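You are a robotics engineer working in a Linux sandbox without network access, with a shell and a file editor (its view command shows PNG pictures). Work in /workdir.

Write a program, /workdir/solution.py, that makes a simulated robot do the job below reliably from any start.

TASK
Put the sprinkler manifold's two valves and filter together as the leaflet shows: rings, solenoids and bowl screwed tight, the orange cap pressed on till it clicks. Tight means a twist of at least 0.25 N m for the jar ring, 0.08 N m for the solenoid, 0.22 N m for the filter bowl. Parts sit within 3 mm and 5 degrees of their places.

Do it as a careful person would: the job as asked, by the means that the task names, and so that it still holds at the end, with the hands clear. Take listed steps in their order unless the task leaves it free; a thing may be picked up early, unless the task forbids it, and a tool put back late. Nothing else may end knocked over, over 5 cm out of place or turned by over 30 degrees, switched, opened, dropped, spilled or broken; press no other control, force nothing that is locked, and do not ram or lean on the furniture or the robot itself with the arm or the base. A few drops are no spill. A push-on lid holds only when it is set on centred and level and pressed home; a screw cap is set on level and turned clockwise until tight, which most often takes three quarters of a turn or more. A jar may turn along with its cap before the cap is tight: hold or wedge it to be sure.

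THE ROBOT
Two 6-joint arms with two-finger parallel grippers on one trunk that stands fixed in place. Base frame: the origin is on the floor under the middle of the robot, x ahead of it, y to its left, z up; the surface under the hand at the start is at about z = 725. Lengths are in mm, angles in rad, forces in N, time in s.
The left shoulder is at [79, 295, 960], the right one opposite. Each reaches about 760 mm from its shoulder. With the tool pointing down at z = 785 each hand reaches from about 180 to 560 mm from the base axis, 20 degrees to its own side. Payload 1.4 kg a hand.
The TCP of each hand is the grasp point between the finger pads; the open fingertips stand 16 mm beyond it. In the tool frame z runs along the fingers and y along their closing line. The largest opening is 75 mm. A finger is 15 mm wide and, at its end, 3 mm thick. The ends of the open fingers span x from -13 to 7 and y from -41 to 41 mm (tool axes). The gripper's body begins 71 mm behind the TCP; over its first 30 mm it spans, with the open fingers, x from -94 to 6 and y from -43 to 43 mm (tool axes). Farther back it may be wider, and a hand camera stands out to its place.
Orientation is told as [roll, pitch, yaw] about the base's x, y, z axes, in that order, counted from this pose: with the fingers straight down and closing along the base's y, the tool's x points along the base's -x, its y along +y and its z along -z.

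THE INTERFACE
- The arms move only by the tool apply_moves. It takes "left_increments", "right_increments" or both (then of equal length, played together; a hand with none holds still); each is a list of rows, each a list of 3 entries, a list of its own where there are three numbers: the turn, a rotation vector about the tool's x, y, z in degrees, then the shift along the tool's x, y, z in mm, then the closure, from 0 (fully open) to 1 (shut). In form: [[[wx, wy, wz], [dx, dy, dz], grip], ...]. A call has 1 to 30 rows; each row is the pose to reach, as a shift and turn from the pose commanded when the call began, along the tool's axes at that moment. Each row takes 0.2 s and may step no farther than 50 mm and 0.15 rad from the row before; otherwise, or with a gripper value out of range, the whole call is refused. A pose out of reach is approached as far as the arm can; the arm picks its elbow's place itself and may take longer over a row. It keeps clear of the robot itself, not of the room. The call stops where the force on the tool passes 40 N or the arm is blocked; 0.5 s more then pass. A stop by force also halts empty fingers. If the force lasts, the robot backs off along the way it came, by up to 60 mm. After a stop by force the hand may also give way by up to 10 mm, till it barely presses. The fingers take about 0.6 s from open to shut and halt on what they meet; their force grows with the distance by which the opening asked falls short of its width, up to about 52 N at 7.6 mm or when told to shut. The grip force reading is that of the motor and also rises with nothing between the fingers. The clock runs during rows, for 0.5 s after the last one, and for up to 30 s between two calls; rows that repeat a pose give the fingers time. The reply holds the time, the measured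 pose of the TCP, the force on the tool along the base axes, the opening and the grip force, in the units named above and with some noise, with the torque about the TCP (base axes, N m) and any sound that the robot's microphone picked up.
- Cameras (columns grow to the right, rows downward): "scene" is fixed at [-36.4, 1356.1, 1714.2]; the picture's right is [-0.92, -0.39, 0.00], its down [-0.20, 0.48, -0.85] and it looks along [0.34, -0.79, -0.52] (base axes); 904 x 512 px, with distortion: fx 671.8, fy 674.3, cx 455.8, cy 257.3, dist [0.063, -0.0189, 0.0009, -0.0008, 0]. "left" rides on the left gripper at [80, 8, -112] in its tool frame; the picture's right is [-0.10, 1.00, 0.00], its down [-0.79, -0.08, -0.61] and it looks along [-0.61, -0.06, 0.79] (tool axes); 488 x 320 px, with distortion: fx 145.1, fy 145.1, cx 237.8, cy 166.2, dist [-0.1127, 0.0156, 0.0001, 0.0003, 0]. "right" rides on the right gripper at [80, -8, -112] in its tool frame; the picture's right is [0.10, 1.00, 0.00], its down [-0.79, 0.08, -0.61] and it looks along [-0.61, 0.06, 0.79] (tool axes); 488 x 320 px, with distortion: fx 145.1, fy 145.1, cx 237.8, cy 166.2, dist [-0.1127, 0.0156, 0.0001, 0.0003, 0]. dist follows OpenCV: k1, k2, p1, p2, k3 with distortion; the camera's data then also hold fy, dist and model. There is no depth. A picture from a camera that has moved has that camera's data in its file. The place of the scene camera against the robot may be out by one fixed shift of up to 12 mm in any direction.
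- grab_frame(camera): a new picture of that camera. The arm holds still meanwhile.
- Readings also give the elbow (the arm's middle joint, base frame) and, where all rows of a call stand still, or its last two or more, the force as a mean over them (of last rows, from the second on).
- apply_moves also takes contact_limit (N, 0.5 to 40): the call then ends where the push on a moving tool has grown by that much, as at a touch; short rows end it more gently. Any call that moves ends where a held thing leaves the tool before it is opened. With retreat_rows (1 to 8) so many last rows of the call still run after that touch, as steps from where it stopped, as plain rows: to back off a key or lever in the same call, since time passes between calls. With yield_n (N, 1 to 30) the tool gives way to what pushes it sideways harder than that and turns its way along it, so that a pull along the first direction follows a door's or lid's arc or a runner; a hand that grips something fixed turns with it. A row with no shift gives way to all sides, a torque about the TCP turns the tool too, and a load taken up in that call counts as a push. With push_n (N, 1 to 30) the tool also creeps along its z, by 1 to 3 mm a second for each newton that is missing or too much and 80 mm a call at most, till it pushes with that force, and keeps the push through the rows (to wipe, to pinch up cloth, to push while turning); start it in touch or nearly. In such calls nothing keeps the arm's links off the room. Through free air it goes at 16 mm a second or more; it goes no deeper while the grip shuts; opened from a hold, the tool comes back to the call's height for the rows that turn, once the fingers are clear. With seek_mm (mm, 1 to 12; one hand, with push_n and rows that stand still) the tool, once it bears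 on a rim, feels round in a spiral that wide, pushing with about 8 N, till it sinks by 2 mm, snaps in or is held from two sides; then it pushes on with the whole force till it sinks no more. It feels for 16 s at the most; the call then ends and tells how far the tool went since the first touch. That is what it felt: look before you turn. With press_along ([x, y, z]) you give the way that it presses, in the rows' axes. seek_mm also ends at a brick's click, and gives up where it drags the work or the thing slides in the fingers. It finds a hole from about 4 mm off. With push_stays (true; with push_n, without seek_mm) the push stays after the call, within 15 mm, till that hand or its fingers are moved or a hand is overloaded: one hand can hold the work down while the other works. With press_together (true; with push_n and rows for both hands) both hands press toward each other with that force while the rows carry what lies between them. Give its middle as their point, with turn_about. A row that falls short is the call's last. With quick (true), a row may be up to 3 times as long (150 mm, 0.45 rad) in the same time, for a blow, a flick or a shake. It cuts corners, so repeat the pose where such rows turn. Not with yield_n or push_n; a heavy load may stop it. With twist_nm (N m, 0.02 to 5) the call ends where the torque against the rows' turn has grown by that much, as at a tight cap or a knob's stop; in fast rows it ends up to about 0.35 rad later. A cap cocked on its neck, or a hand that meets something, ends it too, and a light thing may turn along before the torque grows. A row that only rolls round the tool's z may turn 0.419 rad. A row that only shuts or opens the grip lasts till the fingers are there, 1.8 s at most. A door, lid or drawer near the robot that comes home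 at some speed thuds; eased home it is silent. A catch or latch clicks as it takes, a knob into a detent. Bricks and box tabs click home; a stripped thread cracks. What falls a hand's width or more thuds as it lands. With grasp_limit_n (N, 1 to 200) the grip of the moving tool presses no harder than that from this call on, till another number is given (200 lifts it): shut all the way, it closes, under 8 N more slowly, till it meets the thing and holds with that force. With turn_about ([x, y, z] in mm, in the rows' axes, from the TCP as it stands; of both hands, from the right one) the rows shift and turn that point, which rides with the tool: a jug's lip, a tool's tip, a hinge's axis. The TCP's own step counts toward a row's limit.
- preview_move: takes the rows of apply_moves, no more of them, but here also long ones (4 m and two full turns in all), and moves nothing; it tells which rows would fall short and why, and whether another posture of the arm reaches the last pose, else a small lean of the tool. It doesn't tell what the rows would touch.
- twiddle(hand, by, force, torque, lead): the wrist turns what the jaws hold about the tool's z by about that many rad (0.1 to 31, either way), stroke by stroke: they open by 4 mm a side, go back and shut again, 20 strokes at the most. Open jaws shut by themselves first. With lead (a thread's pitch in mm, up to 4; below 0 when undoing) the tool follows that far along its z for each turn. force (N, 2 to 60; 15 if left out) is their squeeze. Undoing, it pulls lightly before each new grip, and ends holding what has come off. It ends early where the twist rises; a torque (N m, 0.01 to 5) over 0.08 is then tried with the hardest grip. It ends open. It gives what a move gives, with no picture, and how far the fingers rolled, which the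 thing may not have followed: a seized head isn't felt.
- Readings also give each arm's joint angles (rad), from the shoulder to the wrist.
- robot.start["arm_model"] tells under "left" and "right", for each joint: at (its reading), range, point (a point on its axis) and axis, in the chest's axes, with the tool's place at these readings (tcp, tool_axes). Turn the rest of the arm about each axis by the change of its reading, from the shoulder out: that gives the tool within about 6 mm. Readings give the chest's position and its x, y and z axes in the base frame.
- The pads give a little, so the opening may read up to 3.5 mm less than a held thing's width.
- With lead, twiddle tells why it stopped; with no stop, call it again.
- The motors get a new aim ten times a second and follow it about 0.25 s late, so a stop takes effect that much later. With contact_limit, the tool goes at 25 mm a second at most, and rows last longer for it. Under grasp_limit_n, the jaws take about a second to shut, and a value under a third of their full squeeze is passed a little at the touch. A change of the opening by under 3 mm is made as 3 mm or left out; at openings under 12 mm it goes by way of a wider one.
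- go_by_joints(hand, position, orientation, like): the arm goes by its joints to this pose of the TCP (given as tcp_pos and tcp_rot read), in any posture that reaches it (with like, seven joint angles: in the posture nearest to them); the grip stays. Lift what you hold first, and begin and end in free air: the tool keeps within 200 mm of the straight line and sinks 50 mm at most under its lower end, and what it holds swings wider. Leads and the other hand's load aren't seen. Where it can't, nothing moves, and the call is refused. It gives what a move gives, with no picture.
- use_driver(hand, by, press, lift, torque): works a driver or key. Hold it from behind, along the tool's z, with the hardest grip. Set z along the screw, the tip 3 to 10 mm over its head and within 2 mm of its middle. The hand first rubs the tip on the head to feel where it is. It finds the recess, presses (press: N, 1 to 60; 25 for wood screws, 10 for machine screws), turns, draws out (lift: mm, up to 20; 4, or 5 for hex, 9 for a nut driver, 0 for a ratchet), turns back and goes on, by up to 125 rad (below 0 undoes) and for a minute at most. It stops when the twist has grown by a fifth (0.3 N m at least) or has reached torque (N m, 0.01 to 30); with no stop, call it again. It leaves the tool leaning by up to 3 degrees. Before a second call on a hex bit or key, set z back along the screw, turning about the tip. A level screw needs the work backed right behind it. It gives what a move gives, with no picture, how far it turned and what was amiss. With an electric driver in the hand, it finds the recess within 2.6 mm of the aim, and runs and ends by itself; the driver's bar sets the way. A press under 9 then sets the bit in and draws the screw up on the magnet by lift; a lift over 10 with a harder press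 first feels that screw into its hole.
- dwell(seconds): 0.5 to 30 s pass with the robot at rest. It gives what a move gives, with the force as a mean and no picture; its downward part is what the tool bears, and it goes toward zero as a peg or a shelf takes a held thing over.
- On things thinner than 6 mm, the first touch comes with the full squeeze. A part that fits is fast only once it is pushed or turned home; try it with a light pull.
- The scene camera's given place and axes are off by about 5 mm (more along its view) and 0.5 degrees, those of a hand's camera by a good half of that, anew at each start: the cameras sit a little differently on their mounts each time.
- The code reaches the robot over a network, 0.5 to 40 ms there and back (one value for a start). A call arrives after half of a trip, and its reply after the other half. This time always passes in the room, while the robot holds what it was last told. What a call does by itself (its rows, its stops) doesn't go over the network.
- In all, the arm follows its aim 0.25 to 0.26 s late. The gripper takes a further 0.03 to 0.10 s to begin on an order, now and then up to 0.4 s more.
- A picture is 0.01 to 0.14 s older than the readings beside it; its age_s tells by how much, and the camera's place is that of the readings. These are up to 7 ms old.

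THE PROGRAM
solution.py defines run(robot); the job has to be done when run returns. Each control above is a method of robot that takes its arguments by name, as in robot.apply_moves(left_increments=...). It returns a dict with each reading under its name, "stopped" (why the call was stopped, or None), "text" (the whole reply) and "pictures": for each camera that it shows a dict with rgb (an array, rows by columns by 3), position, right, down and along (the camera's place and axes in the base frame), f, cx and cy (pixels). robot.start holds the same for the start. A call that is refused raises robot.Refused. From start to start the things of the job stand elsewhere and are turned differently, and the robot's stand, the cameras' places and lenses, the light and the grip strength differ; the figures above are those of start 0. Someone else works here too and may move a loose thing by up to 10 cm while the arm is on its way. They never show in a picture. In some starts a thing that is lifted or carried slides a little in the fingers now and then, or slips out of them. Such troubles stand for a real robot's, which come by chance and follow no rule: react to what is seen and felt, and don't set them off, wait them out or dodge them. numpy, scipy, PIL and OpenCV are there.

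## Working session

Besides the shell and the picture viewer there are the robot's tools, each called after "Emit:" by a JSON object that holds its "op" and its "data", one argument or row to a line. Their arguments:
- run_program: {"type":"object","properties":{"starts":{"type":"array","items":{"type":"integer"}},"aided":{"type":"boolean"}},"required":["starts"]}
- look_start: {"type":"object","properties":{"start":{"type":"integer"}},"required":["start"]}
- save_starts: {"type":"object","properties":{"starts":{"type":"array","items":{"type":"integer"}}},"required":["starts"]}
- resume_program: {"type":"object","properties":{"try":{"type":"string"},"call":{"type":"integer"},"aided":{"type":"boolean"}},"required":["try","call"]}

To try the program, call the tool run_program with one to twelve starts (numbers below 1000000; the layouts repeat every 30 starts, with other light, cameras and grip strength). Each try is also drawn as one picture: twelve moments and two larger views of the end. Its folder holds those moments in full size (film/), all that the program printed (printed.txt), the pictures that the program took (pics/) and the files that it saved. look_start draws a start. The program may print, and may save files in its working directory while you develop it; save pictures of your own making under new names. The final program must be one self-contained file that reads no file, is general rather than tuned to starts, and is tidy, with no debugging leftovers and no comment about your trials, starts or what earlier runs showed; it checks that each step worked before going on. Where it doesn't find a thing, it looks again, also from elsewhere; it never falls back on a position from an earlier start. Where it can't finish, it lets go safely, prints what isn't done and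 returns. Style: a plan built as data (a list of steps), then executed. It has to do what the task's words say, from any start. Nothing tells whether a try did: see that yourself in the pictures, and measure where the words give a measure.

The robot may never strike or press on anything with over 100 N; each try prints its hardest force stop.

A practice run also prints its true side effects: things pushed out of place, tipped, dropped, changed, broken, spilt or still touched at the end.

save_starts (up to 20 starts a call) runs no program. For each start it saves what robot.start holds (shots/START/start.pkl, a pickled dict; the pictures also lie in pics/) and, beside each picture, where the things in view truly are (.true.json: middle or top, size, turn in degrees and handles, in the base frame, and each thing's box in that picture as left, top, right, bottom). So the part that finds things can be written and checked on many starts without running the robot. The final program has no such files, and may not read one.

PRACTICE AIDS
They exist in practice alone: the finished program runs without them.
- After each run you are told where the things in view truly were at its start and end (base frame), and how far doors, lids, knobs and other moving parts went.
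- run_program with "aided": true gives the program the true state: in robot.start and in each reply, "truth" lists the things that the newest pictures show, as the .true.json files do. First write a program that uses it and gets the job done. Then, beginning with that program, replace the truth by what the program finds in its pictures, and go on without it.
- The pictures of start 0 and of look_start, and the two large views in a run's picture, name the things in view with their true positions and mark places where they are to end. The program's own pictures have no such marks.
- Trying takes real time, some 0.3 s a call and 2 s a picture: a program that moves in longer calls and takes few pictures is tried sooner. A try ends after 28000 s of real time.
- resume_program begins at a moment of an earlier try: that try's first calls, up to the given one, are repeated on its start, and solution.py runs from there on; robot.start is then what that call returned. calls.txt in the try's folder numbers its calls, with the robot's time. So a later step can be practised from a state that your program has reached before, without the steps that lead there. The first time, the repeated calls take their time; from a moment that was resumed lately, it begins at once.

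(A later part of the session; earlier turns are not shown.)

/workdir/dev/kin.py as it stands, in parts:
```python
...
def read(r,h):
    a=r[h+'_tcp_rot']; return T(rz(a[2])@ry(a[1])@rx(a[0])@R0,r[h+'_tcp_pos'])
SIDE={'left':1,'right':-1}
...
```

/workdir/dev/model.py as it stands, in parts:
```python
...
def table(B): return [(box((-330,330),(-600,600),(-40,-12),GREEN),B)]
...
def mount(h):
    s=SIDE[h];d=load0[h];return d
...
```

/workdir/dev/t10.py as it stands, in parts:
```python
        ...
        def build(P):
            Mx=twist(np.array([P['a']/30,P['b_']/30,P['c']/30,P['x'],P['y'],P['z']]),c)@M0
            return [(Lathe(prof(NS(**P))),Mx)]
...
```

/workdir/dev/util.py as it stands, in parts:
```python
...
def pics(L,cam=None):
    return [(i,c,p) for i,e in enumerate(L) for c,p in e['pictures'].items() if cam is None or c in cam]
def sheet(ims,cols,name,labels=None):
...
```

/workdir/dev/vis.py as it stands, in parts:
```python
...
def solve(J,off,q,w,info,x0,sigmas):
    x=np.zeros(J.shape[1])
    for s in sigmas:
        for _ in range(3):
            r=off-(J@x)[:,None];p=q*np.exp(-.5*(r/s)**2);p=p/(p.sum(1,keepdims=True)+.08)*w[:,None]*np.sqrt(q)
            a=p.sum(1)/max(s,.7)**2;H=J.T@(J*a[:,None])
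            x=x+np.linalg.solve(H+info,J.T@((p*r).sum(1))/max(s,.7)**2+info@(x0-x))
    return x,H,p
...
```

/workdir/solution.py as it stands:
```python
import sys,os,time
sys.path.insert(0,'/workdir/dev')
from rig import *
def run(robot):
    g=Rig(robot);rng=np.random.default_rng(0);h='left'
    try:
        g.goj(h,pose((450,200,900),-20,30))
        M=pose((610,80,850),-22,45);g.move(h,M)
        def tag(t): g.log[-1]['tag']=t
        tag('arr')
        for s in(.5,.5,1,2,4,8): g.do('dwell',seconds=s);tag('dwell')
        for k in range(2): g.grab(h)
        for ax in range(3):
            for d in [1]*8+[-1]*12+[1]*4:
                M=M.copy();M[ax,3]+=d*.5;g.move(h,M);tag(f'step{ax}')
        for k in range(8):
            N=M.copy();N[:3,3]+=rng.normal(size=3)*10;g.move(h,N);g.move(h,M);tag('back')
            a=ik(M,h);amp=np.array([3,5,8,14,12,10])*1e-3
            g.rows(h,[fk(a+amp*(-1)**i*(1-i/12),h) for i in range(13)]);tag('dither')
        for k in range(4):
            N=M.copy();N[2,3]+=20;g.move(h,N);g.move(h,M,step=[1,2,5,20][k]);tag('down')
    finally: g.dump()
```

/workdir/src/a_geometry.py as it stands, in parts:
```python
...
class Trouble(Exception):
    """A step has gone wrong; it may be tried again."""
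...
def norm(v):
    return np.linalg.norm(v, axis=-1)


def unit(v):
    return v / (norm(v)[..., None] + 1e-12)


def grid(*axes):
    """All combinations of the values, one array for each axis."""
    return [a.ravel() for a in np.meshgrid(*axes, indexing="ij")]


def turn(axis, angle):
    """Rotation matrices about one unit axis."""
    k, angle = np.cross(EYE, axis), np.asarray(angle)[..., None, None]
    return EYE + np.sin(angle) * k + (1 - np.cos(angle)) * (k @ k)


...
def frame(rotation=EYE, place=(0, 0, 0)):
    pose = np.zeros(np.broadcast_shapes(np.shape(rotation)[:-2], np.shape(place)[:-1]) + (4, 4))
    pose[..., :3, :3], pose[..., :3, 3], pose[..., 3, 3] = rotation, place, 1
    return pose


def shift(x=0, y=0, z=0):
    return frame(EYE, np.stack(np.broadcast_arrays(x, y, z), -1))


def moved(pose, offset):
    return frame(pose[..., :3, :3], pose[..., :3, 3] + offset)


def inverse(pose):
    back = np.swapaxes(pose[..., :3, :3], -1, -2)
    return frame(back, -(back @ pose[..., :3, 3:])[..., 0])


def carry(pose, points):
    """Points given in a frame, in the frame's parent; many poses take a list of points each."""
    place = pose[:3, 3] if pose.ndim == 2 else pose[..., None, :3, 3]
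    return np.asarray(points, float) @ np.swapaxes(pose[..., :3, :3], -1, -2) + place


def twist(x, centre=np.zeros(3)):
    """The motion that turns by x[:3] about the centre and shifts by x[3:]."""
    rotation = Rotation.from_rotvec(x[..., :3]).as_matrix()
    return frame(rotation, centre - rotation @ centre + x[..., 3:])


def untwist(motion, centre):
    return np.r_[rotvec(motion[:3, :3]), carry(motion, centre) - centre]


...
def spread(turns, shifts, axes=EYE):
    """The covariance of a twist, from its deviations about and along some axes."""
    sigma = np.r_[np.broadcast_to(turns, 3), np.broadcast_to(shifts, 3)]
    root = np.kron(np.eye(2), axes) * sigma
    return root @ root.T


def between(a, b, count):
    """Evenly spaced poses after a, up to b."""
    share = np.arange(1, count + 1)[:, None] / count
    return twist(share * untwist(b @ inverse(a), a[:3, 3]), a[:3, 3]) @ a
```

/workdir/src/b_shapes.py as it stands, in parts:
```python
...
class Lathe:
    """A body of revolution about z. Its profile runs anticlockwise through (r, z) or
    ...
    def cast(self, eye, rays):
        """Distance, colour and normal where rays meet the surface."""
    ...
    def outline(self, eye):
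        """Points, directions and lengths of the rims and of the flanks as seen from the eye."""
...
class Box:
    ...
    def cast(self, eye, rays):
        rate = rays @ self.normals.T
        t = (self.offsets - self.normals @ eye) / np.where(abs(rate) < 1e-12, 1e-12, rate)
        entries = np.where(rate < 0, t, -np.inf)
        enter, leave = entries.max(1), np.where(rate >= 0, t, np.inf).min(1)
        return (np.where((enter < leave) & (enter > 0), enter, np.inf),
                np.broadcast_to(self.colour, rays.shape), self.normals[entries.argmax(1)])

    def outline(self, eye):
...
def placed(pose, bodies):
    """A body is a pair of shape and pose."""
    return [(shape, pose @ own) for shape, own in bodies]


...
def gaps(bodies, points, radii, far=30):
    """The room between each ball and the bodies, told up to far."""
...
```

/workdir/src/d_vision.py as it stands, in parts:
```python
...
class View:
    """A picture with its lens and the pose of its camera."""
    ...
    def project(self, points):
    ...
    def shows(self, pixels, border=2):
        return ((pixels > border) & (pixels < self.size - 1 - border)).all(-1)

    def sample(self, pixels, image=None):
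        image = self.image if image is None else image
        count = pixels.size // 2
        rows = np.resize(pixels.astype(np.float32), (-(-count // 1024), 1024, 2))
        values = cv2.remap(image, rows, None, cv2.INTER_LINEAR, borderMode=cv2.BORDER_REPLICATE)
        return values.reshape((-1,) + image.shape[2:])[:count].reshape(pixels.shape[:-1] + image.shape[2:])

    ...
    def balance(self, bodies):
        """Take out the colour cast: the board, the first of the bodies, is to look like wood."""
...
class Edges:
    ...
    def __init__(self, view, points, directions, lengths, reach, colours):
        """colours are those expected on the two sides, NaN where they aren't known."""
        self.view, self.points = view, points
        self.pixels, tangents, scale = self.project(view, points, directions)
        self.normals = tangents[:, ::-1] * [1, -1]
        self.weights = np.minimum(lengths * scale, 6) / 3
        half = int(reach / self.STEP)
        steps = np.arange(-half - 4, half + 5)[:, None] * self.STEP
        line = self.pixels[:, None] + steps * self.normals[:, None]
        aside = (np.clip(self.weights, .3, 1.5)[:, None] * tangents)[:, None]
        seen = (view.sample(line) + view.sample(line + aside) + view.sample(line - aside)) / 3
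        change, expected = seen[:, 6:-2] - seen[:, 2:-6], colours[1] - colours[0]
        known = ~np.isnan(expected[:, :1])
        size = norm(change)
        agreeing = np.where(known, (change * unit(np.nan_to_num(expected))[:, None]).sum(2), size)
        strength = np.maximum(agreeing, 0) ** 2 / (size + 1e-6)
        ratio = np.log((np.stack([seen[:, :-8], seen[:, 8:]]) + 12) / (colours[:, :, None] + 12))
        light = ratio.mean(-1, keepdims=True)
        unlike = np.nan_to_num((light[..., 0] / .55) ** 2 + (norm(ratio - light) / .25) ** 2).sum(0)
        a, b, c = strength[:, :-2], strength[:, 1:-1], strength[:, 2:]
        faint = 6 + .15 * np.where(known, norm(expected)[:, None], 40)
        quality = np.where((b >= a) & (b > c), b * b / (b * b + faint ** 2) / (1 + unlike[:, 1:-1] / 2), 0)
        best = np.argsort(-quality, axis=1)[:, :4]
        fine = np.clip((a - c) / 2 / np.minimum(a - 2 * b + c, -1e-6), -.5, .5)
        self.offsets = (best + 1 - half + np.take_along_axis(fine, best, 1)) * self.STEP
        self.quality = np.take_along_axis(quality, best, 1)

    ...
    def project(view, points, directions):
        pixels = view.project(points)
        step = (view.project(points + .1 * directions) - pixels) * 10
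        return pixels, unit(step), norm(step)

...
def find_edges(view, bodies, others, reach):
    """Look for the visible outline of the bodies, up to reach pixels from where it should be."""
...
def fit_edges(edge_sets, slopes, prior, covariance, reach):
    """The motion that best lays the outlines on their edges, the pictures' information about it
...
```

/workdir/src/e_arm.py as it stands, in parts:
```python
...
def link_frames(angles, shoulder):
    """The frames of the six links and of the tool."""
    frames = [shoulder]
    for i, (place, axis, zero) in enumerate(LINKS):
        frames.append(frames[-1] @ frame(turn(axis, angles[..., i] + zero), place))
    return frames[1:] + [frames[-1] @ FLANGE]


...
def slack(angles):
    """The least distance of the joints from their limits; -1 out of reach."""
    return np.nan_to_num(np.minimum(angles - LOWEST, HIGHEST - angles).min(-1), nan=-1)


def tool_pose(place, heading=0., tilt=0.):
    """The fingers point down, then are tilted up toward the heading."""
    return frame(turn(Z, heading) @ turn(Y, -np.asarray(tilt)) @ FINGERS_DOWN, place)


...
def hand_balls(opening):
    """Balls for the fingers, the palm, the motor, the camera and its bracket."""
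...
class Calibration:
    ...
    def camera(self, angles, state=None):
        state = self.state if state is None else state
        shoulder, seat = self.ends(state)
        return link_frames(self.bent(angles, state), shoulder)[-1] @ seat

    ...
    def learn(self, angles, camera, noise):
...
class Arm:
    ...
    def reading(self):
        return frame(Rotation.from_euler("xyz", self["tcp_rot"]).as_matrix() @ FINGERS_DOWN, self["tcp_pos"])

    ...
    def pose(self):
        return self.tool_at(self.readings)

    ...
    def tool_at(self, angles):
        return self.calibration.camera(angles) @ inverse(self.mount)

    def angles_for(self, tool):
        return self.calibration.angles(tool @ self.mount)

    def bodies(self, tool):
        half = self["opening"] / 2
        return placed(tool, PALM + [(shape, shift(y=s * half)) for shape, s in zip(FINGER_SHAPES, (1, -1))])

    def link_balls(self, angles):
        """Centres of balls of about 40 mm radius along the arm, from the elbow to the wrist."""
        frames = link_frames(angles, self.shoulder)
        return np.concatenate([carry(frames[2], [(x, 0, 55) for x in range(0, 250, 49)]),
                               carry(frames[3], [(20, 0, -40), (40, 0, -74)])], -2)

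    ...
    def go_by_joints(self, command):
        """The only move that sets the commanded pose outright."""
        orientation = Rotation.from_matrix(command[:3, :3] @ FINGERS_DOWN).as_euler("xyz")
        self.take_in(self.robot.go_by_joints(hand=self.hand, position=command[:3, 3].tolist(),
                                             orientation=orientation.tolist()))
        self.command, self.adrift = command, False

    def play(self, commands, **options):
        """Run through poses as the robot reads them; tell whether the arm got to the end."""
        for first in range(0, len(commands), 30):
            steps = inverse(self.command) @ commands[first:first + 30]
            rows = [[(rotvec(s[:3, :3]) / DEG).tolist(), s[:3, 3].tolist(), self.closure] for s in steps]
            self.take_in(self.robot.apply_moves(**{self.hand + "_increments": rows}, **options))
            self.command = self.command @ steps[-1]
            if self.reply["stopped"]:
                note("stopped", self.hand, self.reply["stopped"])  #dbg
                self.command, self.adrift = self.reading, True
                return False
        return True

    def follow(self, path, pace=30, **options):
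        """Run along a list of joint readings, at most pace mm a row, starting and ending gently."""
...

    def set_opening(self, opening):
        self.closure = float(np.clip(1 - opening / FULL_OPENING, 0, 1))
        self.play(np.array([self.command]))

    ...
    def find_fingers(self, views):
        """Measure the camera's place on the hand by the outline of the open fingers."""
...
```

```bash
cd /workdir/src && cat > f_bench.py <<'E'
# ---------------------------------------------------------------- the bench: looking and getting about

LINK = Lathe([(0, -40, MIRROR), (42, -40), (42, 40), (0, 40)])
UNSEEN = [(Box((-300, 230), (-360, 360), (-12, 95)), frame())]
CAMERA_NOISE = spread(.03 * DEG, .12)


def find_board(pictures):
    """The board's rough pose: a wooden oblong with a dark middle, on green, in the fixed camera."""
    view, cell = View(pictures["scene"]), 4
    xs, ys = np.arange(100, 1100, cell), np.arange(-800, 700, cell)
    pixels = view.project(np.stack(grid(xs, ys, [BOARD_TOP]), 1))
    red, green, blue = np.log(view.sample(pixels) + 10).T
    warmth = np.clip(2 * red - green - blue, -.2, .8) * view.shows(pixels)
    top = np.dstack([warmth.reshape(len(xs), -1), .5 * np.clip(green, 3.8, 4.8).reshape(len(xs), -1)])
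    best = (-np.inf, None)
    for heading in np.arange(-24, 25, 3) * DEG:
        x, y, _ = (np.stack(grid(np.arange(-65, 66), np.arange(-100, 101), [0]), 1) * cell @ turn(Z, heading)).T
        wood = (abs(x) < BOARD_HALF[0]) & (abs(y) < BOARD_HALF[1])
        dark = (abs(x - 35) < 48) & (abs(y) < 122)
        rim = (abs(x + 15) < BOARD_HALF[0] + 15) & (abs(y) < BOARD_HALF[1] + 20) & ~wood
        wood &= ~dark
        pattern = np.stack([wood / wood.sum() - .6 * rim / rim.sum() - .4 * dark / dark.sum(),
                            .4 * wood / wood.sum() - .4 * dark / dark.sum()], 1).reshape(131, 201, 2)
        score = cv2.matchTemplate(top.astype(np.float32), pattern.astype(np.float32), cv2.TM_CCORR)
        i, j = np.unravel_index(score.argmax(), score.shape)
        if score[i, j] > best[0]:
            best = score[i, j], frame(turn(Z, heading), (xs[i + 65], ys[j + 100], BOARD_TOP))
    return best[1]


def likeness(seen, expected):
    ratio = np.log((seen + 12) / (expected + 12))
    light = ratio.mean(-1, keepdims=True)
    return np.exp(-.5 * ((light[..., 0] / .45) ** 2 + (norm(ratio - light) / .18) ** 2))


def search(score, mean, covariance, rounds, draws, random):
    """The cross-entropy method: draw, keep the best and draw again around them."""
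    for _ in range(rounds):
        tries = np.vstack([mean, random.multivariate_normal(mean, covariance, draws, method="eigh")])
        scores = score(tries)
        best = tries[np.argsort(-scores)[:draws // 8]]
        mean, covariance = best[:draws // 16].mean(0), .2 * covariance + .9 * np.cov(best.T)
    return best[0], scores.max()


def part_balls(kind):
    """Balls along the rims and flanks of a part."""
    balls = []
    for radius, low, high in kind.shape.drums:
        z, a = grid(np.linspace(low + 1, high - 1, int((high - low) / 14) + 2),
                    np.linspace(0, 2 * np.pi, int(radius / 2) + 4, endpoint=False))
        balls.append(np.c_[(radius - 1) * np.cos(a), (radius - 1) * np.sin(a), z, 1 + 0 * z])
    return np.vstack(balls)


class Bench:
    """What is known of the board, the manifold, the parts and the two arms."""

    def __init__(self, robot):
        self.robot = robot
        self.arms = [Arm(robot, hand) for hand in SIDES]
        self.board = find_board(robot.start["pictures"])
        self.manifold, self.manifold_doubt = self.board, spread(0, 0)
        self.loosen(.6)
        self.parts, self.surveyed = [], False
        self.random = np.random.default_rng(0)

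    def other(self, arm):
        return self.arms[arm is self.arms[0]]

    def loosen(self, play):
        """The manifold may have shifted between its cleats."""
        self.manifold_doubt = self.manifold_doubt + spread((1e-5, 1e-5, play / 150), (play, play, 1e-3))

    def fixture(self):
        return placed(self.board, BOARD) + placed(self.manifold, MANIFOLD)

    def scenery(self, *skipped):
        """The table and the parts, all but the held and the skipped ones."""
        skipped += tuple(arm.part for arm in self.arms)
        return placed(self.board, TABLE) + [(p.kind.shape, p.pose) for p in self.parts if p not in skipped]

    def arm_bodies(self, arm):
        return arm.bodies(arm.pose) + [(LINK, shift(*p)) for p in arm.link_balls(arm.readings)]

    def obstacles(self, *skipped):
        return (self.fixture() + self.scenery(*skipped)
                + placed(self.board, SURROUNDINGS + ([] if self.surveyed else UNSEEN)))

    # ---- looking

    def look(self, arm):
        """Take a picture with a hand's camera and fit it to the board and the manifold."""
        view = View(self.robot.grab_frame(camera=arm.hand)["pictures"][arm.hand])
        calibration, angles = arm.calibration, arm.readings
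        view.pose = expected = calibration.camera(angles)
        doubt = calibration.doubt(angles) + CAMERA_NOISE
        others = self.scenery() + ([(arm.part.kind.shape, arm.pose @ arm.hold)] if arm.part else [])
        view.hands = arm.bodies(arm.pose) + self.arm_bodies(self.other(arm))
        view.balance(self.fixture() + others)
        blur = view.focal[0] * np.sqrt(np.trace(doubt[:3, :3]) + np.trace(doubt[3:, 3:]) / 200 ** 2)
        if blur > 6:
            self.place_roughly(view, doubt, others)
        share = 0
        for reach in (8, 5, 3)[(blur < 4) + (blur < 1.2):]:
            view.hands[:len(PALM) + 2] = arm.bodies(view.pose @ inverse(arm.mount))
            edges = find_edges(view, self.fixture(), others, reach)
            if edges is None:
                break
            middle = self.manifold[:3, 3]
            slopes = np.c_[-edges.slopes(view.eye), edges.slopes(middle) * (edges.owners >= len(BOARD))[:, None]]
            joint_doubt = np.block([[doubt, np.zeros((6, 6))], [np.zeros((6, 6)), self.manifold_doubt]])
            prior = np.r_[untwist(expected @ inverse(view.pose), view.eye), np.zeros(6)]
            x, information, share = fit_edges([edges], slopes, prior, joint_doubt * 3, reach)
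            view.pose = twist(x[:6], view.eye) @ view.pose
        view.trusted = share > .25
        if view.trusted:
            after = np.linalg.inv(information / 3 + np.linalg.inv(joint_doubt))
            gained = np.linalg.inv(after[:6, :6]) - np.linalg.inv(doubt)
            noise = np.linalg.inv(gained + np.linalg.inv(doubt) * 1e-4)
            step = untwist(view.pose @ inverse(expected), expected[:3, 3])
            seen = twist(step + noise @ np.linalg.solve(doubt, step), expected[:3, 3]) @ expected
            calibration.learn(angles, seen, noise + CAMERA_NOISE)
            self.shift_manifold(twist(x[6:], middle), after[6:, 6:])
        else:
            view.pose = expected
        view.hands[:len(PALM) + 2] = arm.bodies(view.pose @ inverse(arm.mount))
        seen_by(self, arm, view, locals())  #dbg
        return view

    def shift_manifold(self, motion, doubt):
        self.manifold, self.manifold_doubt = motion @ self.manifold, doubt
        for part in self.parts:
            if part.port:
                part.pose = motion @ part.pose

    def place_roughly(self, view, doubt, others):
        """Bring the camera near its pose by the colours of the board, the manifold and the table."""
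        pixels = view.pixels(6)
        rays = view.rays(pixels)
        depth, colours, _ = cast(self.fixture() + others, view.eye, rays)
        free = cast(view.hands, view.eye, rays)[2] < 0
        mask = np.zeros(view.image.shape[:2], np.float32)
        mask[tuple(pixels[free].astype(int).T[::-1])] = 1
        mask = cv2.dilate(mask, np.ones((6, 6)))
        points = view.eye + rays * np.minimum(depth, 1e4)[:, None]
        near = (abs(carry(inverse(self.board), points) + [40, 0, 0]) < [185, 350, 100]).all(1)
        keep = self.random.permutation(np.flatnonzero(free & near & np.isfinite(colours[:, 0])))[:900]
        soft, stiffness = cv2.GaussianBlur(view.image, None, 1.5), np.linalg.inv(doubt)

        def score(xs):
            pixels = view.project(carry(inverse(twist(xs, view.eye)), points[keep]))
            shown = view.sample(pixels, mask) * view.shows(pixels)
            return (((likeness(view.sample(pixels, soft), colours[keep]) - .5) * shown).sum(1)
                    - .5 * ((xs @ stiffness) * xs).sum(1))
        if len(keep):
            view.pose = twist(search(score, np.zeros(6), doubt * 1.5, 9, 240, self.random)[0], view.eye) @ view.pose

    # ---- getting about

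    def room(self, arm, angles, obstacles, opening=None):
        """The least gap between the arm, with what it holds, and the obstacles, for each set of angles."""
        balls = hand_balls(arm["opening"] if opening is None else opening)
        if arm.part:
            load = part_balls(arm.part.kind)
            balls = np.vstack([balls, np.c_[carry(arm.hold, load[:, :3]), load[:, 3]]])
        links = arm.link_balls(angles)
        points = np.concatenate([carry(arm.tool_at(angles), balls[:, :3]), links], 1)
        radii = np.r_[balls[:, 3], np.full(links.shape[1], 40)]
        return np.minimum(gaps(obstacles, points, radii).min(1),
                          gaps(self.arm_bodies(self.other(arm)), points[:, ::5], radii[::5] + 30).min(1))

    def route(self, arm, tool):
        """Joint readings that lead to a pose, over whatever stands between."""
        ends = np.array([arm.aim, tool])
        outward = unit((ends[:, :3, 3] - arm.shoulder[:3, 3]) * [1, 1, 0])
        obstacles = self.obstacles()
        wanted = np.minimum(self.room(arm, arm.angles_for(ends), obstacles) - 1.5, 14)
        best = (-np.inf, None)
        for level in (0, 50, 80, 110, 140, 175, 210):
            rise = np.maximum(BOARD_TOP + level - ends[:, 2, 3], 0)[:, None] * (level > 0)
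            high = moved(ends, rise * (Z - .25 * outward))
            corners = arm.angles_for(np.array([ends[0], high[0], high[1], ends[1]]))
            if slack(corners[1:3]).min() < min(.02, slack(corners[[0, 3]]).min()) or np.isnan(corners).any():
                continue
            legs = [np.linspace(a, b, int(norm(b - a) / .035) + 2)[1:] for a, b in zip(corners, corners[1:])]
            path = np.vstack(legs)
            away = norm(arm.tool_at(path)[:, None, :3, 3] - ends[:, :3, 3])
            spare = (self.room(arm, path, obstacles) - np.minimum((wanted + .15 * away).min(1), 14)).min()
            if spare > best[0]:
                best = spare, path
            if spare >= 0:
                break
        if best[0] < -6:
            raise Trouble("no clear way for the arm")
        return best[1]

    def travel(self, arm, tool):
        if arm.adrift:
            arm.go_by_joints(arm.command)
        if not arm.follow(self.route(arm, tool), 22 if arm.part else 35):
            raise Trouble("the arm was stopped on its way")
        arm.adrift = norm(arm.command[:3, 3] - arm.reading[:3, 3]) > 5

    def rest_pose(self, arm):
        return tool_pose(arm.shoulder[:3, 3] + (240, 110 * arm.side, -20), 25 * DEG * arm.side)

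    def park(self, arm):
        if norm(arm.pose[:3, 3] - self.rest_pose(arm)[:3, 3]) > 40:
            self.travel(arm, self.rest_pose(arm))

    def viewpoints(self, arm, target, distance=150, elevation=55 * DEG, aside=0.):
        """Tool poses that show a point, with their costs, the nearest to the wish first."""
        offset = target - arm.shoulder[:3, 3]
        swing, tilt, below, far = grid(np.arange(-60, 61, 15) * DEG, np.arange(-20, 51, 10) * DEG,
                                       np.array([4, 12, 22]) * DEG, distance * np.array([1, 1.2, 1.45, 1.75, 2.1]))
        heading = np.arctan2(offset[1], offset[0]) + swing
        tools = tool_pose(np.zeros(3), heading, tilt)
        sight = tool_pose(np.zeros(3), heading, tilt + below)[:, :3, 2]
        tools[:, :3, 3] = target - far[:, None] * sight - (tools @ arm.mount)[:, :3, 3]
        angles = arm.angles_for(tools)
        cost = (3 * np.log(far / distance) + 2 * abs(np.pi / 2 - tilt - below - elevation)
                + abs(swing - aside) + abs(below - 12 * DEG))
        order = [i for i in np.argsort(cost) if slack(angles[i]) > .1]
        obstacles = self.obstacles()
        for first in range(0, len(order), 25):
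            some = np.array(order[first:first + 25])
            for i in some[self.room(arm, angles[some], obstacles) > 18]:
                yield cost[i], tools[i]

    def look_at(self, arm, target, **wish):
        for _, tool in self.viewpoints(arm, target, **wish):
            self.travel(arm, tool)
            return self.look(arm)
        raise Trouble("no place to look from")

    def survey(self):
        """Pictures of the whole working area; the first ones also calibrate the hands."""
        stations = [(-60, 60, 0), (-130, 20, -30), (40, 130, 25), (-170, 160, 25), (-110, 270, -20),
                    (60, 280, -30), (50, 260, 30)]
        views = []
        for arm in self.arms:
            self.park(self.other(arm))
            own = []
            for x, y, aside in stations:
                target = carry(self.board, (x, y * arm.side, 0))
                own.append(self.look_at(arm, target, distance=220, aside=aside * DEG * arm.side))
            if not self.surveyed:
                arm.find_fingers(own[:4])
            views += [view for view in own if view.trusted]
        return views
E
cat > ../dev/build.py <<'E'
"""python build.py  -> writes solution.py (final, debug lines stripped) ; load() -> module with debug lines"""
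import glob,sys,types,re
def source(debug):
    parts=[open(f).read() for f in sorted(glob.glob('/workdir/src/[a-z]_*.py'))]
    s='\n\n'.join(parts)
    return s if debug else ''.join(l for l in s.splitlines(True) if not l.rstrip().endswith('#dbg'))
def load():
    m=types.ModuleType('sol');sys.modules['sol']=m
    m.note=lambda *a:None;m.seen_by=lambda *a:None;m.mark=lambda *a:None
    for f in sorted(glob.glob('/workdir/src/[a-z]_*.py')): exec(compile(open(f).read(),f,'exec'),m.__dict__)
    return m
if __name__=='__main__': open('/workdir/solution.py','w').write(source(False))
E
cat > ../dev/harness.py <<'E'
import sys,os,time,pickle,traceback,io,json
os.environ.setdefault('OMP_NUM_THREADS','1')
import numpy as np,cv2
import build
np.set_printoptions(precision=2,suppress=True,linewidth=220)
S=build.load()
class Logged:
    """wraps the robot: counts calls, keeps readings and truth"""
    def __init__(s,robot,n=0):
        s.r=robot;s.start=robot.start;s.Refused=robot.Refused;s.n=n;s.log=[];s.truth=robot.start.get('truth');s.wall=0
    def __getattr__(s,name):
        if name.startswith('__'): raise AttributeError(name)
        f=getattr(s.r,name)
        def call(**k):
            s.n+=1;t=time.time();r=f(**k);s.wall+=time.time()-t
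            if r.get('truth'): s.truth=r['truth']
            s.log.append(dict({a:b for a,b in r.items() if a!='pictures'},n=s.n,call=name,args=k));s.lastpic=r.get('pictures') or getattr(s,'lastpic',None)
            return r
        return call
class P(pickle.Pickler):
    def persistent_id(s,o):
        if isinstance(o,Logged): return 'robot'
        if isinstance(o,S.Kind): return 'k:'+o.name
        if isinstance(o,(S.Lathe,S.Box)) and id(o) in SHAPES: return 's:'+SHAPES[id(o)]
    def reducer_override(s,o):
        if isinstance(o,S.View):
            d=dict(o.__dict__,colours=None);d['image']=cv2.imencode('.png',np.clip(o.image*.8+.5,0,255).astype(np.uint8))[1]
            return mkview,(d,)
        return NotImplemented
def mkview(d):
    v=S.View.__new__(S.View);v.__dict__.update(d);v.image=cv2.imdecode(d['image'],-1).astype(np.float32)/.8;return v
def named():
    d={'k'+k.name:k.shape for k in S.KINDS};d['link']=S.LINK
    d.update({f'f{i}':x for i,x in enumerate(S.FINGER_SHAPES)});d.update({f'p{i}':x[0] for i,x in enumerate(S.PALM)});return d
NAMED=named();SHAPES={id(v):k for k,v in NAMED.items()}
def dump(o,f): P(open(f,'wb')).dump(o)
def undump(f,robot=None):
    class U(pickle.Unpickler):
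        def persistent_load(s,i): return robot if i=='robot' else NAMED[i[2:]] if i[0]=='s' else [k for k in S.KINDS if k.name==i[2:]][0]
    return U(open(f,'rb')).load()
def gam(im,g=.7): return (255*(np.clip(im,0,255)/255.)**g).astype(np.uint8)
def closeup(v,c,half,px=300,bodies=(),others=None):
    o=v.eye;z=S.unit(np.array(c)-o);x=S.unit(np.cross(z,S.Z+1e-3));y=np.cross(z,x);d=S.norm(c-o)
    g=(np.arange(px)-px/2+.5)*half*2/px;Xs=c+g[None,:,None]*x+g[:,None,None]*y
    im=gam(cv2.remap(v.image,v.project(Xs).astype(np.float32),None,cv2.INTER_CUBIC))
    for k,(sh,M) in enumerate(bodies):
        Pn=S.carry(M,sh.outline(S.carry(S.inverse(M),o))[0]);vis=S.cast(list(bodies),o,S.unit(Pn-o))[0]>S.norm(Pn-o)-1
        q=Pn[vis]-o;u=np.c_[q@x,q@y]/(q@z)[:,None]*d*px/2/half+px/2-.5
        for a in u[(abs(u)<2000).all(1)]: cv2.circle(im,tuple(np.round(a*16).astype(int)),10,[(0,255,0),(255,0,255),(0,255,255)][min(k,2)],-1,cv2.LINE_AA,4)
    return im
def overlay(v,bodies,s=2):
    im=cv2.resize(gam(v.image),None,fx=s,fy=s,interpolation=cv2.INTER_CUBIC)
    for sh,M in bodies:
        Pn=S.carry(M,sh.outline(S.carry(S.inverse(M),v.eye))[0]);vis=S.cast(list(bodies),v.eye,S.unit(Pn-v.eye))[0]>S.norm(Pn-v.eye)-1
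        u=v.project(Pn[vis])
        for a in u[v.shows(u)]: cv2.circle(im,tuple(np.round(((a+.5)*s-.5)*16).astype(int)),9,(0,255,0),-1,cv2.LINE_AA,4)
    return np.ascontiguousarray(im[::-1,::-1])
def sheet(ims,cols,name,labels=None):
    ims=[np.ascontiguousarray(i).copy() for i in ims]
    if labels is not None:
        for i,l in zip(ims,labels): cv2.putText(i,str(l),(3,14),0,.45,(255,255,255),3);cv2.putText(i,str(l),(3,14),0,.45,(200,0,0),1)
    while len(ims)%cols: ims.append(ims[0]*0)
    cv2.imwrite(name if '/' in name or name.endswith('g') else f'/workdir/tmp/{name}.png',np.vstack([np.hstack(ims[k:k+cols]) for k in range(0,len(ims),cols)])[...,::-1])
TW=np.array([57.3]*3+[1]*3)
def begin(robot,n=0):
    R=Logged(robot,n);out=open('trace.txt','w');t0=time.time();R.views=[]
    def note(*a): print(R.n,*[np.round(x,2) if isinstance(x,(float,np.ndarray,np.floating)) else x for x in a],file=out,flush=True)
    def seen_by(b,arm,v,L):
        v.n=R.n;v.hand=arm.hand;v.angles=arm.readings;R.views.append(v)
        note('look',arm.hand,'share',L['share'],'blur',L['blur'],'step',S.untwist(v.pose@S.inverse(L['expected']),L['arm'].pose[:3,3])*TW,'man',S.untwist(b.manifold@S.inverse(b.board),b.board[:3,3])[2:5]*TW[2:5])
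    S.note=note;S.seen_by=seen_by;R.note=note;R.t0=t0
    return R
def end(R,b=None):
    R.note('wall',round(time.time()-R.t0),'robot',round(R.wall),'cpu',round(time.process_time()))
    dump(dict(bench=b,views=R.views,log=R.log),'end.pkl')
def truth_of(i):
    T={}
    for c in ['scene','left','right']:
        for t in json.load(open(f'/workdir/shots/{i%30}/pics/000_{c}.true.json'))['things']:
            if 'size' in t: T[(t['name'],tuple(t['centre']))]=t
    return list(T.values())
E
cd ../dev; cat > t13.py <<'E'
from harness import *
import util
class Rb: pass
for i in range(30):
    d=util.load(i);t=time.time();B=S.find_board(d['pictures']);g=[t for t in truth_of(i) if t['name']=='gasket'][0]['centre']
    print(i,B[:2,3]-[g[0]+8,g[1]+212],round(np.degrees(np.arctan2(B[1,0],B[0,0]))),end=' | ')
print(time.time()-t)
for i in(0,3,11):
    r=Rb();r.start=util.load(i);S.note=print
    for h in S.SIDES:
        a=S.Arm(r,h);v=S.View(r.start['pictures'][h]);a.find_fingers([v]);print(a.readings,S.link_frames(a.readings,a.shoulder)[-1][:3,3],r.start[h+'_tcp_pos'])
E
python t13.py
```

```text
0 [-18.   6.] 0 | 1 [-6.  4.] 0 | 2 [  4. -12.] 3 | 3 [-8. -6.] 0 | 4 [ -4. -12.] 0 | 5 [-10.   6.] 0 | 6 [-12.  26.] 0 | 7 [-20.  -2.] 0 | 8 [-10.  -2.] 0 | 9 [-4. -2.] 0 | 10 [-8. -4.] 0 | 11 [-12. -10.] 0 | 12 [-12.  -4.] 0 | 13 [  2. -10.] 0 | 14 [ 6. -2.] 0 | 15 [ 0. 18.] 0 | 16 [8. 0.] 0 | 17 [-8. -8.] 0 | 18 [ -6. -14.] 0 | 19 [ -2. -10.] 0 | 20 [-4.  2.] 0 | 21 [12. 14.] 0 | 22 [-8.  6.] 0 | 23 [-12.   4.] 0 | 24 [-14.   6.] 0 | 25 [ 0. -2.] 0 | 26 [-4. -2.] 0 | 27 [-16.  28.] 0 | 28 [ 0. 14.] 0 | 29 [-4.  4.] 0 | 0.15157556533813477
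fingers left [-0.    0.21  0.05  1.55 -0.9  -2.48] 0.383207255938204
[-0.26  0.2   1.56  1.38  0.01  0.26] [330.4 217.8 991.6] [330.4, 217.8, 991.6]
fingers right [ 0.03  0.24  0.01 -1.02  2.87  4.13] 0.5632257756596526
[-0.47  0.1   1.78  1.26 -0.01  0.47] [ 281. -437.  966.] [281.0, -437.0, 966.0]
fingers left [-0.04  0.25  0.01  5.65  1.78 -1.31] 0.38671295585868803
[-0.56  0.31  1.52  1.31 -0.01  0.56] [314.8 110.3 967. ] [314.8, 110.3, 967.0]
fingers right [ 0.39  0.17 -0.09  3.2   0.63  1.38] 0.392129078761691
[ 0.46  0.13  1.64  1.37  0.   -0.45] [ 290.7 -165.1  992.1] [290.7, -165.1, 992.1]
fingers left [ 0.06  0.03  0.05 -0.67  1.53  0.97] 0.4291269339848285
[-0.28  0.23  1.63  1.29  0.01  0.27] [336.1 210.7 966.6] [336.1, 210.7, 966.6]
fingers right [ 0.31  0.14 -0.08  0.7   1.29  3.22] 0.5338873912643792
[ 0.76  0.29  1.41  1.44 -0.   -0.76] [ 267.5  -59.8 1000.5] [267.5, -59.8, 1000.5]
```

```bash
cd /workdir; cat > solution.py <<'E'
import sys
sys.path.insert(0,'/workdir/dev')
from harness import *
def run(robot):
    R=begin(robot);b=None
    try:
        b=S.Bench(R);b.survey()
    finally: end(R,b)
E
```

```text
(no output)
```

Emit:
{"op": "run_program", "data": {
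  "starts": [8,27]
}}

```text
start 8: the program crashed; ended at 3 s after 3 calls; force stops 0; side effects: none; picture: runs/008_start8/film.png
truly, at the start (base frame, mm): diaphragm middle [416.0, 299.0, 738.0], turned 155.0 degrees; spring middle [455.0, -43.0, 746.0], turned -108.0 degrees; bonnet middle [421.0, 194.0, 748.0], turned -147.0 degrees; plunger middle [423.0, 124.0, 729.0], turned 67.0 degrees; diaphragm middle [521.0, 291.0, 750.0], turned 167.0 degrees; spring middle [392.0, 93.0, 734.0], turned 77.0 degrees; bonnet middle [580.0, 254.0, 760.0], turned -90.0 degrees; plunger middle [467.0, 6.0, 752.0], turned -14.0 degrees; gasket middle [582.0, -162.0, 747.0], turned -90.0 degrees; filter screen middle [745.0, -228.0, 760.0], turned -129.0 degrees; jar ring middle [531.0, 366.0, 746.0], turned 7.0 degrees; solenoid middle [537.0, -83.0, 750.0], turned -14.0 degrees; jar ring middle [678.0, 246.0, 746.0], turned -90.0 degrees; solenoid middle [458.0, -232.0, 750.0], turned -90.0 degrees; filter bowl middle [618.0, -256.0, 756.0], turned -164.0 degrees; flush cap middle [507.0, -152.0, 744.0], turned 127.0 degrees
truly, at the end (base frame, mm): diaphragm middle [416.0, 299.0, 738.0], turned 155.0 degrees; spring middle [455.0, -43.0, 746.0], turned -108.0 degrees; bonnet middle [421.0, 194.0, 748.0], turned -147.0 degrees; plunger middle [423.0, 124.0, 729.0], turned 67.0 degrees; diaphragm middle [521.0, 291.0, 750.0], turned 167.0 degrees; spring middle [392.0, 93.0, 734.0], turned 77.0 degrees; bonnet middle [580.0, 254.0, 760.0], turned -90.0 degrees; plunger middle [467.0, 6.0, 752.0], turned -14.0 degrees; gasket middle [582.0, -162.0, 747.0], turned -90.0 degrees; filter screen middle [745.0, -228.0, 760.0], turned -129.0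 degrees; jar ring middle [531.0, 366.0, 746.0], turned 7.0 degrees; solenoid middle [537.0, -83.0, 750.0], turned -14.0 degrees; jar ring middle [678.0, 246.0, 746.0], turned -90.0 degrees; solenoid middle [458.0, -232.0, 750.0], turned -90.0 degrees; filter bowl middle [618.0, -256.0, 756.0], turned -164.0 degrees; flush cap middle [507.0, -152.0, 744.0], turned 127.0 degrees
Traceback (most recent call last):
  File "solution.py", line 7, in run
    b=S.Bench(R);b.survey()
                 ~~~~~~~~^^
  File "/workdir/src/f_bench.py", line 249, in survey
    own.append(self.look_at(arm, target, distance=220, aside=aside * DEG * arm.side))
               ~~~~~~~~~~~~^^^^^^^^^^^^^^^^^^^^^^^^^^^^^^^^^^^^^^^^^^^^^^^^^^^^^^^^^
  File "/workdir/src/f_bench.py", line 236, in look_at
    return self.look(arm)
           ~~~~~~~~~^^^^^
  File "/workdir/src/f_bench.py", line 107, in look
    for reach in (8, 5, 3)[(blur < 4) + (blur < 1.2):]:
                 ~~~~~~~~~^^^^^^^^^^^^^^^^^^^^^^^^^^^^
TypeError: slice indices must be integers or None or have an __index__ method

start 27: the program crashed; ended at 6 s after 5 calls; force stops 0; side effects: none; picture: runs/008_start27/film.png
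truly, at the start (base frame, mm): diaphragm middle [377.0, 249.0, 738.0], turned 5.0 degrees; spring middle [342.0, 87.0, 734.0], turned 35.0 degrees; bonnet middle [464.0, 262.0, 760.0], turned 73.0 degrees; plunger middle [418.0, 55.0, 752.0], turned -26.0 degrees; diaphragm middle [386.0, 192.0, 740.0], turned 179.0 degrees; spring middle [499.0, -78.0, 746.0], turned 46.0 degrees; bonnet middle [530.0, 204.0, 760.0], turned -90.0 degrees; plunger middle [373.0, 53.0, 740.0], turned 27.0 degrees; gasket middle [532.0, -212.0, 747.0], turned -90.0 degrees; filter screen middle [504.0, -304.0, 772.0], turned -60.0 degrees; jar ring middle [628.0, 282.0, 746.0], turned -90.0 degrees; solenoid middle [381.0, 123.0, 743.0], turned 124.0 degrees; jar ring middle [628.0, 196.0, 746.0], turned -90.0 degrees; solenoid middle [361.0, -130.0, 738.0], turned -148.0 degrees; filter bowl middle [660.0, -290.0, 759.0], turned -10.0 degrees; flush cap middle [414.0, -242.0, 744.0], turned 90.0 degrees
truly, at the end (base frame, mm): diaphragm middle [377.0, 249.0, 738.0], turned 5.0 degrees; spring middle [342.0, 87.0, 734.0], turned 35.0 degrees; bonnet middle [464.0, 262.0, 760.0], turned 73.0 degrees; plunger middle [418.0, 55.0, 752.0], turned -26.0 degrees; diaphragm middle [386.0, 192.0, 740.0], turned 179.0 degrees; spring middle [499.0, -78.0, 746.0], turned 46.0 degrees; bonnet middle [530.0, 204.0, 760.0], turned -90.0 degrees; plunger middle [373.0, 53.0, 740.0], turned 27.0 degrees; gasket middle [532.0, -212.0, 747.0], turned -90.0 degrees; filter screen middle [504.0, -304.0, 772.0], turned -60.0 degrees; jar ring middle [628.0, 282.0, 746.0], turned -90.0 degrees; solenoid middle [381.0, 123.0, 743.0], turned 124.0 degrees; jar ring middle [628.0, 196.0, 746.0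], turned -90.0 degrees; solenoid middle [361.0, -130.0, 738.0], turned -148.0 degrees; filter bowl middle [660.0, -290.0, 759.0], turned -10.0 degrees; flush cap middle [414.0, -242.0, 744.0], turned 90.0 degrees
Traceback (most recent call last):
  File "solution.py", line 7, in run
    b=S.Bench(R);b.survey()
                 ~~~~~~~~^^
  File "/workdir/src/f_bench.py", line 249, in survey
    own.append(self.look_at(arm, target, distance=220, aside=aside * DEG * arm.side))
               ~~~~~~~~~~~~^^^^^^^^^^^^^^^^^^^^^^^^^^^^^^^^^^^^^^^^^^^^^^^^^^^^^^^^^
  File "/workdir/src/f_bench.py", line 236, in look_at
    return self.look(arm)
           ~~~~~~~~~^^^^^
  File "/workdir/src/f_bench.py", line 107, in look
    for reach in (8, 5, 3)[(blur < 4) + (blur < 1.2):]:
                 ~~~~~~~~~^^^^^^^^^^^^^^^^^^^^^^^^^^^^
TypeError: slice indices must be integers or None or have an __index__ method
```

```bash
cd /workdir; sed -i 's/for reach in (8, 5, 3)\[(blur < 4) + (blur < 1.2):\]:/for reach in (8, 5, 3) if blur > 4 else (5, 3) if blur > 1.2 else (3,):/' src/f_bench.py
cat > dev/mock.py <<'E'
"""kinematic stand-in for the robot, for catching slips in the code before a real try"""
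from harness import *
import util
from scipy.spatial.transform import Rotation as Ro
class Refused(Exception): pass
class Mock:
    Refused=Refused
    def __init__(s,i):
        s.start=util.load(i);s.st={k:v for k,v in s.start.items() if k!='pictures'};s.cmd={}
        for h in S.SIDES: s.cmd[h]=S.frame(Ro.from_euler('xyz',s.st[h+'_tcp_rot']).as_matrix()@S.FINGERS_DOWN,s.st[h+'_tcp_pos'])
        s.mount={h:S.inverse(s.cmd[h])@S.View(s.start['pictures'][h]).pose for h in S.SIDES}
        g=[t for t in truth_of(i) if t['name']=='gasket'][0]['centre'];s.B=S.shift(g[0]+8,g[1]+212,737);s.extra=lambda:[];s.calls=0
    def rep(s,h):
        M=s.cmd[h];s.st[h+'_tcp_pos']=M[:3,3].tolist();s.st[h+'_tcp_rot']=Ro.from_matrix(M[:3,:3]@S.FINGERS_DOWN).as_euler('xyz').tolist();s.calls+=1;return dict(s.st)
    def go_by_joints(s,hand,position,orientation):
        s.cmd[hand]=S.frame(Ro.from_euler('xyz',orientation).as_matrix()@S.FINGERS_DOWN,position);return s.rep(hand)
    def apply_moves(s,**k):
        for h in S.SIDES:
            if h+'_increments' in k:
                rows=k[h+'_increments'];assert 0<len(rows)<=30;c=p=s.cmd[h]
                for w,d,g in rows:
                    M=c@S.frame(Ro.from_rotvec(np.radians(w)).as_matrix(),d);x=S.untwist(M@S.inverse(p),p[:3,3]);p=M
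                    assert S.norm(x[:3])<=.15 and S.norm(x[3:])<=50 and 0<=g<=1,x
                s.cmd[h]=M;s.st[h+'_opening']=s.opening(h,75*(1-g));return s.rep(h)
    def opening(s,h,w): return w
    def grab_frame(s,camera):
        p=dict(s.start['pictures'][camera]);C=s.cmd[camera]@s.mount[camera];p.update(position=C[:3,3],right=C[:3,0],down=C[:3,1],along=C[:3,2])
        v=S.View(p);px=v.pixels(1);half=s.st[camera+'_opening']/2
        bodies=S.placed(s.B,S.BOARD+S.MANIFOLD+S.TABLE)+s.extra()+S.placed(s.cmd[camera],S.PALM+[(f,S.shift(y=k*half)) for f,k in zip(S.FINGER_SHAPES,(1,-1))])
        c=S.cast(bodies,v.eye,v.rays(px))[1];im=np.nan_to_num(c,nan=140).reshape(v.size[0],v.size[1],3).transpose(1,0,2)
        p['rgb']=cv2.GaussianBlur(im,None,.8).astype(np.uint8);return dict(pictures={camera:p})
E
mkdir -p tmp/m; cd tmp/m; cat > ../../dev/t14.py <<'E'
from mock import *
R=begin(Mock(27));b=S.Bench(R);b.survey();end(R,b)
E
python ../../dev/t14.py; cat trace.txt
```

```text
5 look left share 0.74 blur 29.82 step [  0.05   0.07   0.01 -15.85  27.72   0.13] man [ 0.04  0.01 -0.02]
7 look left share 0.73 blur 2.62 step [ 0.02 -0.04 -0.04 -1.19  0.2  -0.15] man [-0.04 -0.   -0.05]
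9 look left share 0.74 blur 5.41 step [ 0.01 -0.    0.02 -1.55  0.85 -2.52] man [ 0.01 -0.13  0.16]
11 look left share 0.75 blur 2.16 step [ 0.   -0.04  0.01 -0.02  0.24  0.03] man [ 0.06  0.07 -0.09]
13 look left share 0.74 blur 1.83 step [ 0.03  0.05  0.02  0.22 -0.14  0.39] man [ 0.02  0.14 -0.04]
15 look left share 0.75 blur 1.47 step [-0.05  0.01  0.01  0.47 -0.08 -0.31] man [ 0.04 -0.04 -0.05]
17 look left share 0.76 blur 1.14 step [ 0.03 -0.03 -0.01 -0.   -0.12  0.08] man [ 0.   -0.08 -0.03]
17 fingers left [-0.07  0.5  -0.06  1.07 -0.01  5.77] 0.51
20 look right share 0.72 blur 31.09 step [ -0.01   0.04   0.01 -15.92  27.93  -0.01] man [ 0.03 -0.   -0.03]
22 look right share 0.72 blur 2.64 step [ 0.18 -0.15  0.04  0.22  1.27 -0.3 ] man [ 0.01 -0.04  0.07]
24 look right share 0.75 blur 3.49 step [-0.02 -0.15 -0.04 -1.06 -0.84 -0.49] man [-0.02 -0.15 -0.07]
26 look right share 0.75 blur 2.65 step [ 0.06  0.1  -0.02 -0.51  0.53  0.03] man [-0.   -0.08 -0.04]
28 look right share 0.75 blur 1.9 step [ 0.13  0.08  0.01 -0.74  0.97 -0.32] man [ 0.01 -0.02 -0.06]
30 look right share 0.72 blur 1.5 step [ 0.    0.07 -0.02  0.35  0.21 -0.3 ] man [ 0.   -0.03 -0.03]
32 look right share 0.74 blur 1.12 step [-0.   -0.01  0.01  0.08 -0.06  0.02] man [ 0.   -0.06 -0.06]
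32 fingers right [0.1  0.53 0.1  1.16 0.09 5.4 ] 0.53
32 wall 7 robot 4 cpu 8
```

Emit:
{"op": "run_program", "data": {
  "starts": [8,27],
  "aided": true
}}

```text
start 8: the program ran to its end; ended at 42 s after 31 calls; force stops 0; side effects: none; picture: runs/009_start8/film.png
truly, at the start (base frame, mm): diaphragm middle [416.0, 299.0, 738.0], turned 155.0 degrees; spring middle [455.0, -43.0, 746.0], turned -108.0 degrees; bonnet middle [421.0, 194.0, 748.0], turned -147.0 degrees; plunger middle [423.0, 124.0, 729.0], turned 67.0 degrees; diaphragm middle [521.0, 291.0, 750.0], turned 167.0 degrees; spring middle [392.0, 93.0, 734.0], turned 77.0 degrees; bonnet middle [580.0, 254.0, 760.0], turned -90.0 degrees; plunger middle [467.0, 6.0, 752.0], turned -14.0 degrees; gasket middle [582.0, -162.0, 747.0], turned -90.0 degrees; filter screen middle [745.0, -228.0, 760.0], turned -129.0 degrees; jar ring middle [531.0, 366.0, 746.0], turned 7.0 degrees; solenoid middle [537.0, -83.0, 750.0], turned -14.0 degrees; jar ring middle [678.0, 246.0, 746.0], turned -90.0 degrees; solenoid middle [458.0, -232.0, 750.0], turned -90.0 degrees; filter bowl middle [618.0, -256.0, 756.0], turned -164.0 degrees; flush cap middle [507.0, -152.0, 744.0], turned 127.0 degrees
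truly, at the end (base frame, mm): diaphragm middle [416.0, 299.0, 738.0], turned 155.0 degrees; spring middle [455.0, -43.0, 746.0], turned -108.0 degrees; bonnet middle [421.0, 194.0, 748.0], turned -147.0 degrees; plunger middle [423.0, 124.0, 729.0], turned 67.0 degrees; diaphragm middle [521.0, 291.0, 750.0], turned 167.0 degrees; spring middle [392.0, 93.0, 734.0], turned 77.0 degrees; bonnet middle [580.0, 254.0, 760.0], turned -90.0 degrees; plunger middle [467.0, 6.0, 752.0], turned -14.0 degrees; gasket middle [582.0, -162.0, 747.0], turned -90.0 degrees; filter screen middle [745.0, -228.0, 760.0], turned -129.0 degrees; jar ring middle [531.0, 366.0, 746.0], turned 7.0 degrees; solenoid middle [537.0, -83.0, 750.0], turned -14.0 degrees; jar ring middle [678.0, 246.0, 746.0], turned -90.0 degrees; solenoid middle [458.0, -232.0, 750.0], turned -90.0 degrees; filter bowl middle [618.0, -256.0, 756.0], turned -164.0 degrees; flush cap middle [507.0, -152.0, 744.0], turned 127.0 degrees

start 27: the program ran to its end; ended at 44 s after 32 calls; force stops 0; side effects: none; picture: runs/009_start27/film.png
truly, at the start (base frame, mm): diaphragm middle [377.0, 249.0, 738.0], turned 5.0 degrees; spring middle [342.0, 87.0, 734.0], turned 35.0 degrees; bonnet middle [464.0, 262.0, 760.0], turned 73.0 degrees; plunger middle [418.0, 55.0, 752.0], turned -26.0 degrees; diaphragm middle [386.0, 192.0, 740.0], turned 179.0 degrees; spring middle [499.0, -78.0, 746.0], turned 46.0 degrees; bonnet middle [530.0, 204.0, 760.0], turned -90.0 degrees; plunger middle [373.0, 53.0, 740.0], turned 27.0 degrees; gasket middle [532.0, -212.0, 747.0], turned -90.0 degrees; filter screen middle [504.0, -304.0, 772.0], turned -60.0 degrees; jar ring middle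 [628.0, 282.0, 746.0], turned -90.0 degrees; solenoid middle [381.0, 123.0, 743.0], turned 124.0 degrees; jar ring middle [628.0, 196.0, 746.0], turned -90.0 degrees; solenoid middle [361.0, -130.0, 738.0], turned -148.0 degrees; filter bowl middle [660.0, -290.0, 759.0], turned -10.0 degrees; flush cap middle [414.0, -242.0, 744.0], turned 90.0 degrees
truly, at the end (base frame, mm): diaphragm middle [377.0, 249.0, 738.0], turned 5.0 degrees; spring middle [342.0, 87.0, 734.0], turned 35.0 degrees; bonnet middle [464.0, 262.0, 760.0], turned 73.0 degrees; plunger middle [418.0, 55.0, 752.0], turned -26.0 degrees; diaphragm middle [386.0, 192.0, 740.0], turned 179.0 degrees; spring middle [499.0, -78.0, 746.0], turned 46.0 degrees; bonnet middle [530.0, 204.0, 760.0], turned -90.0 degrees; plunger middle [373.0, 53.0, 740.0], turned 27.0 degrees; gasket middle [532.0, -212.0, 747.0], turned -90.0 degrees; filter screen middle [504.0, -304.0, 772.0], turned -60.0 degrees; jar ring middle [628.0, 282.0, 746.0], turned -90.0 degrees; solenoid middle [381.0, 123.0, 743.0], turned 124.0 degrees; jar ring middle [628.0, 196.0, 746.0], turned -90.0 degrees; solenoid middle [361.0, -130.0, 738.0], turned -148.0 degrees; filter bowl middle [660.0, -290.0, 759.0], turned -10.0 degrees; flush cap middle [414.0, -242.0, 744.0], turned 90.0 degrees
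```

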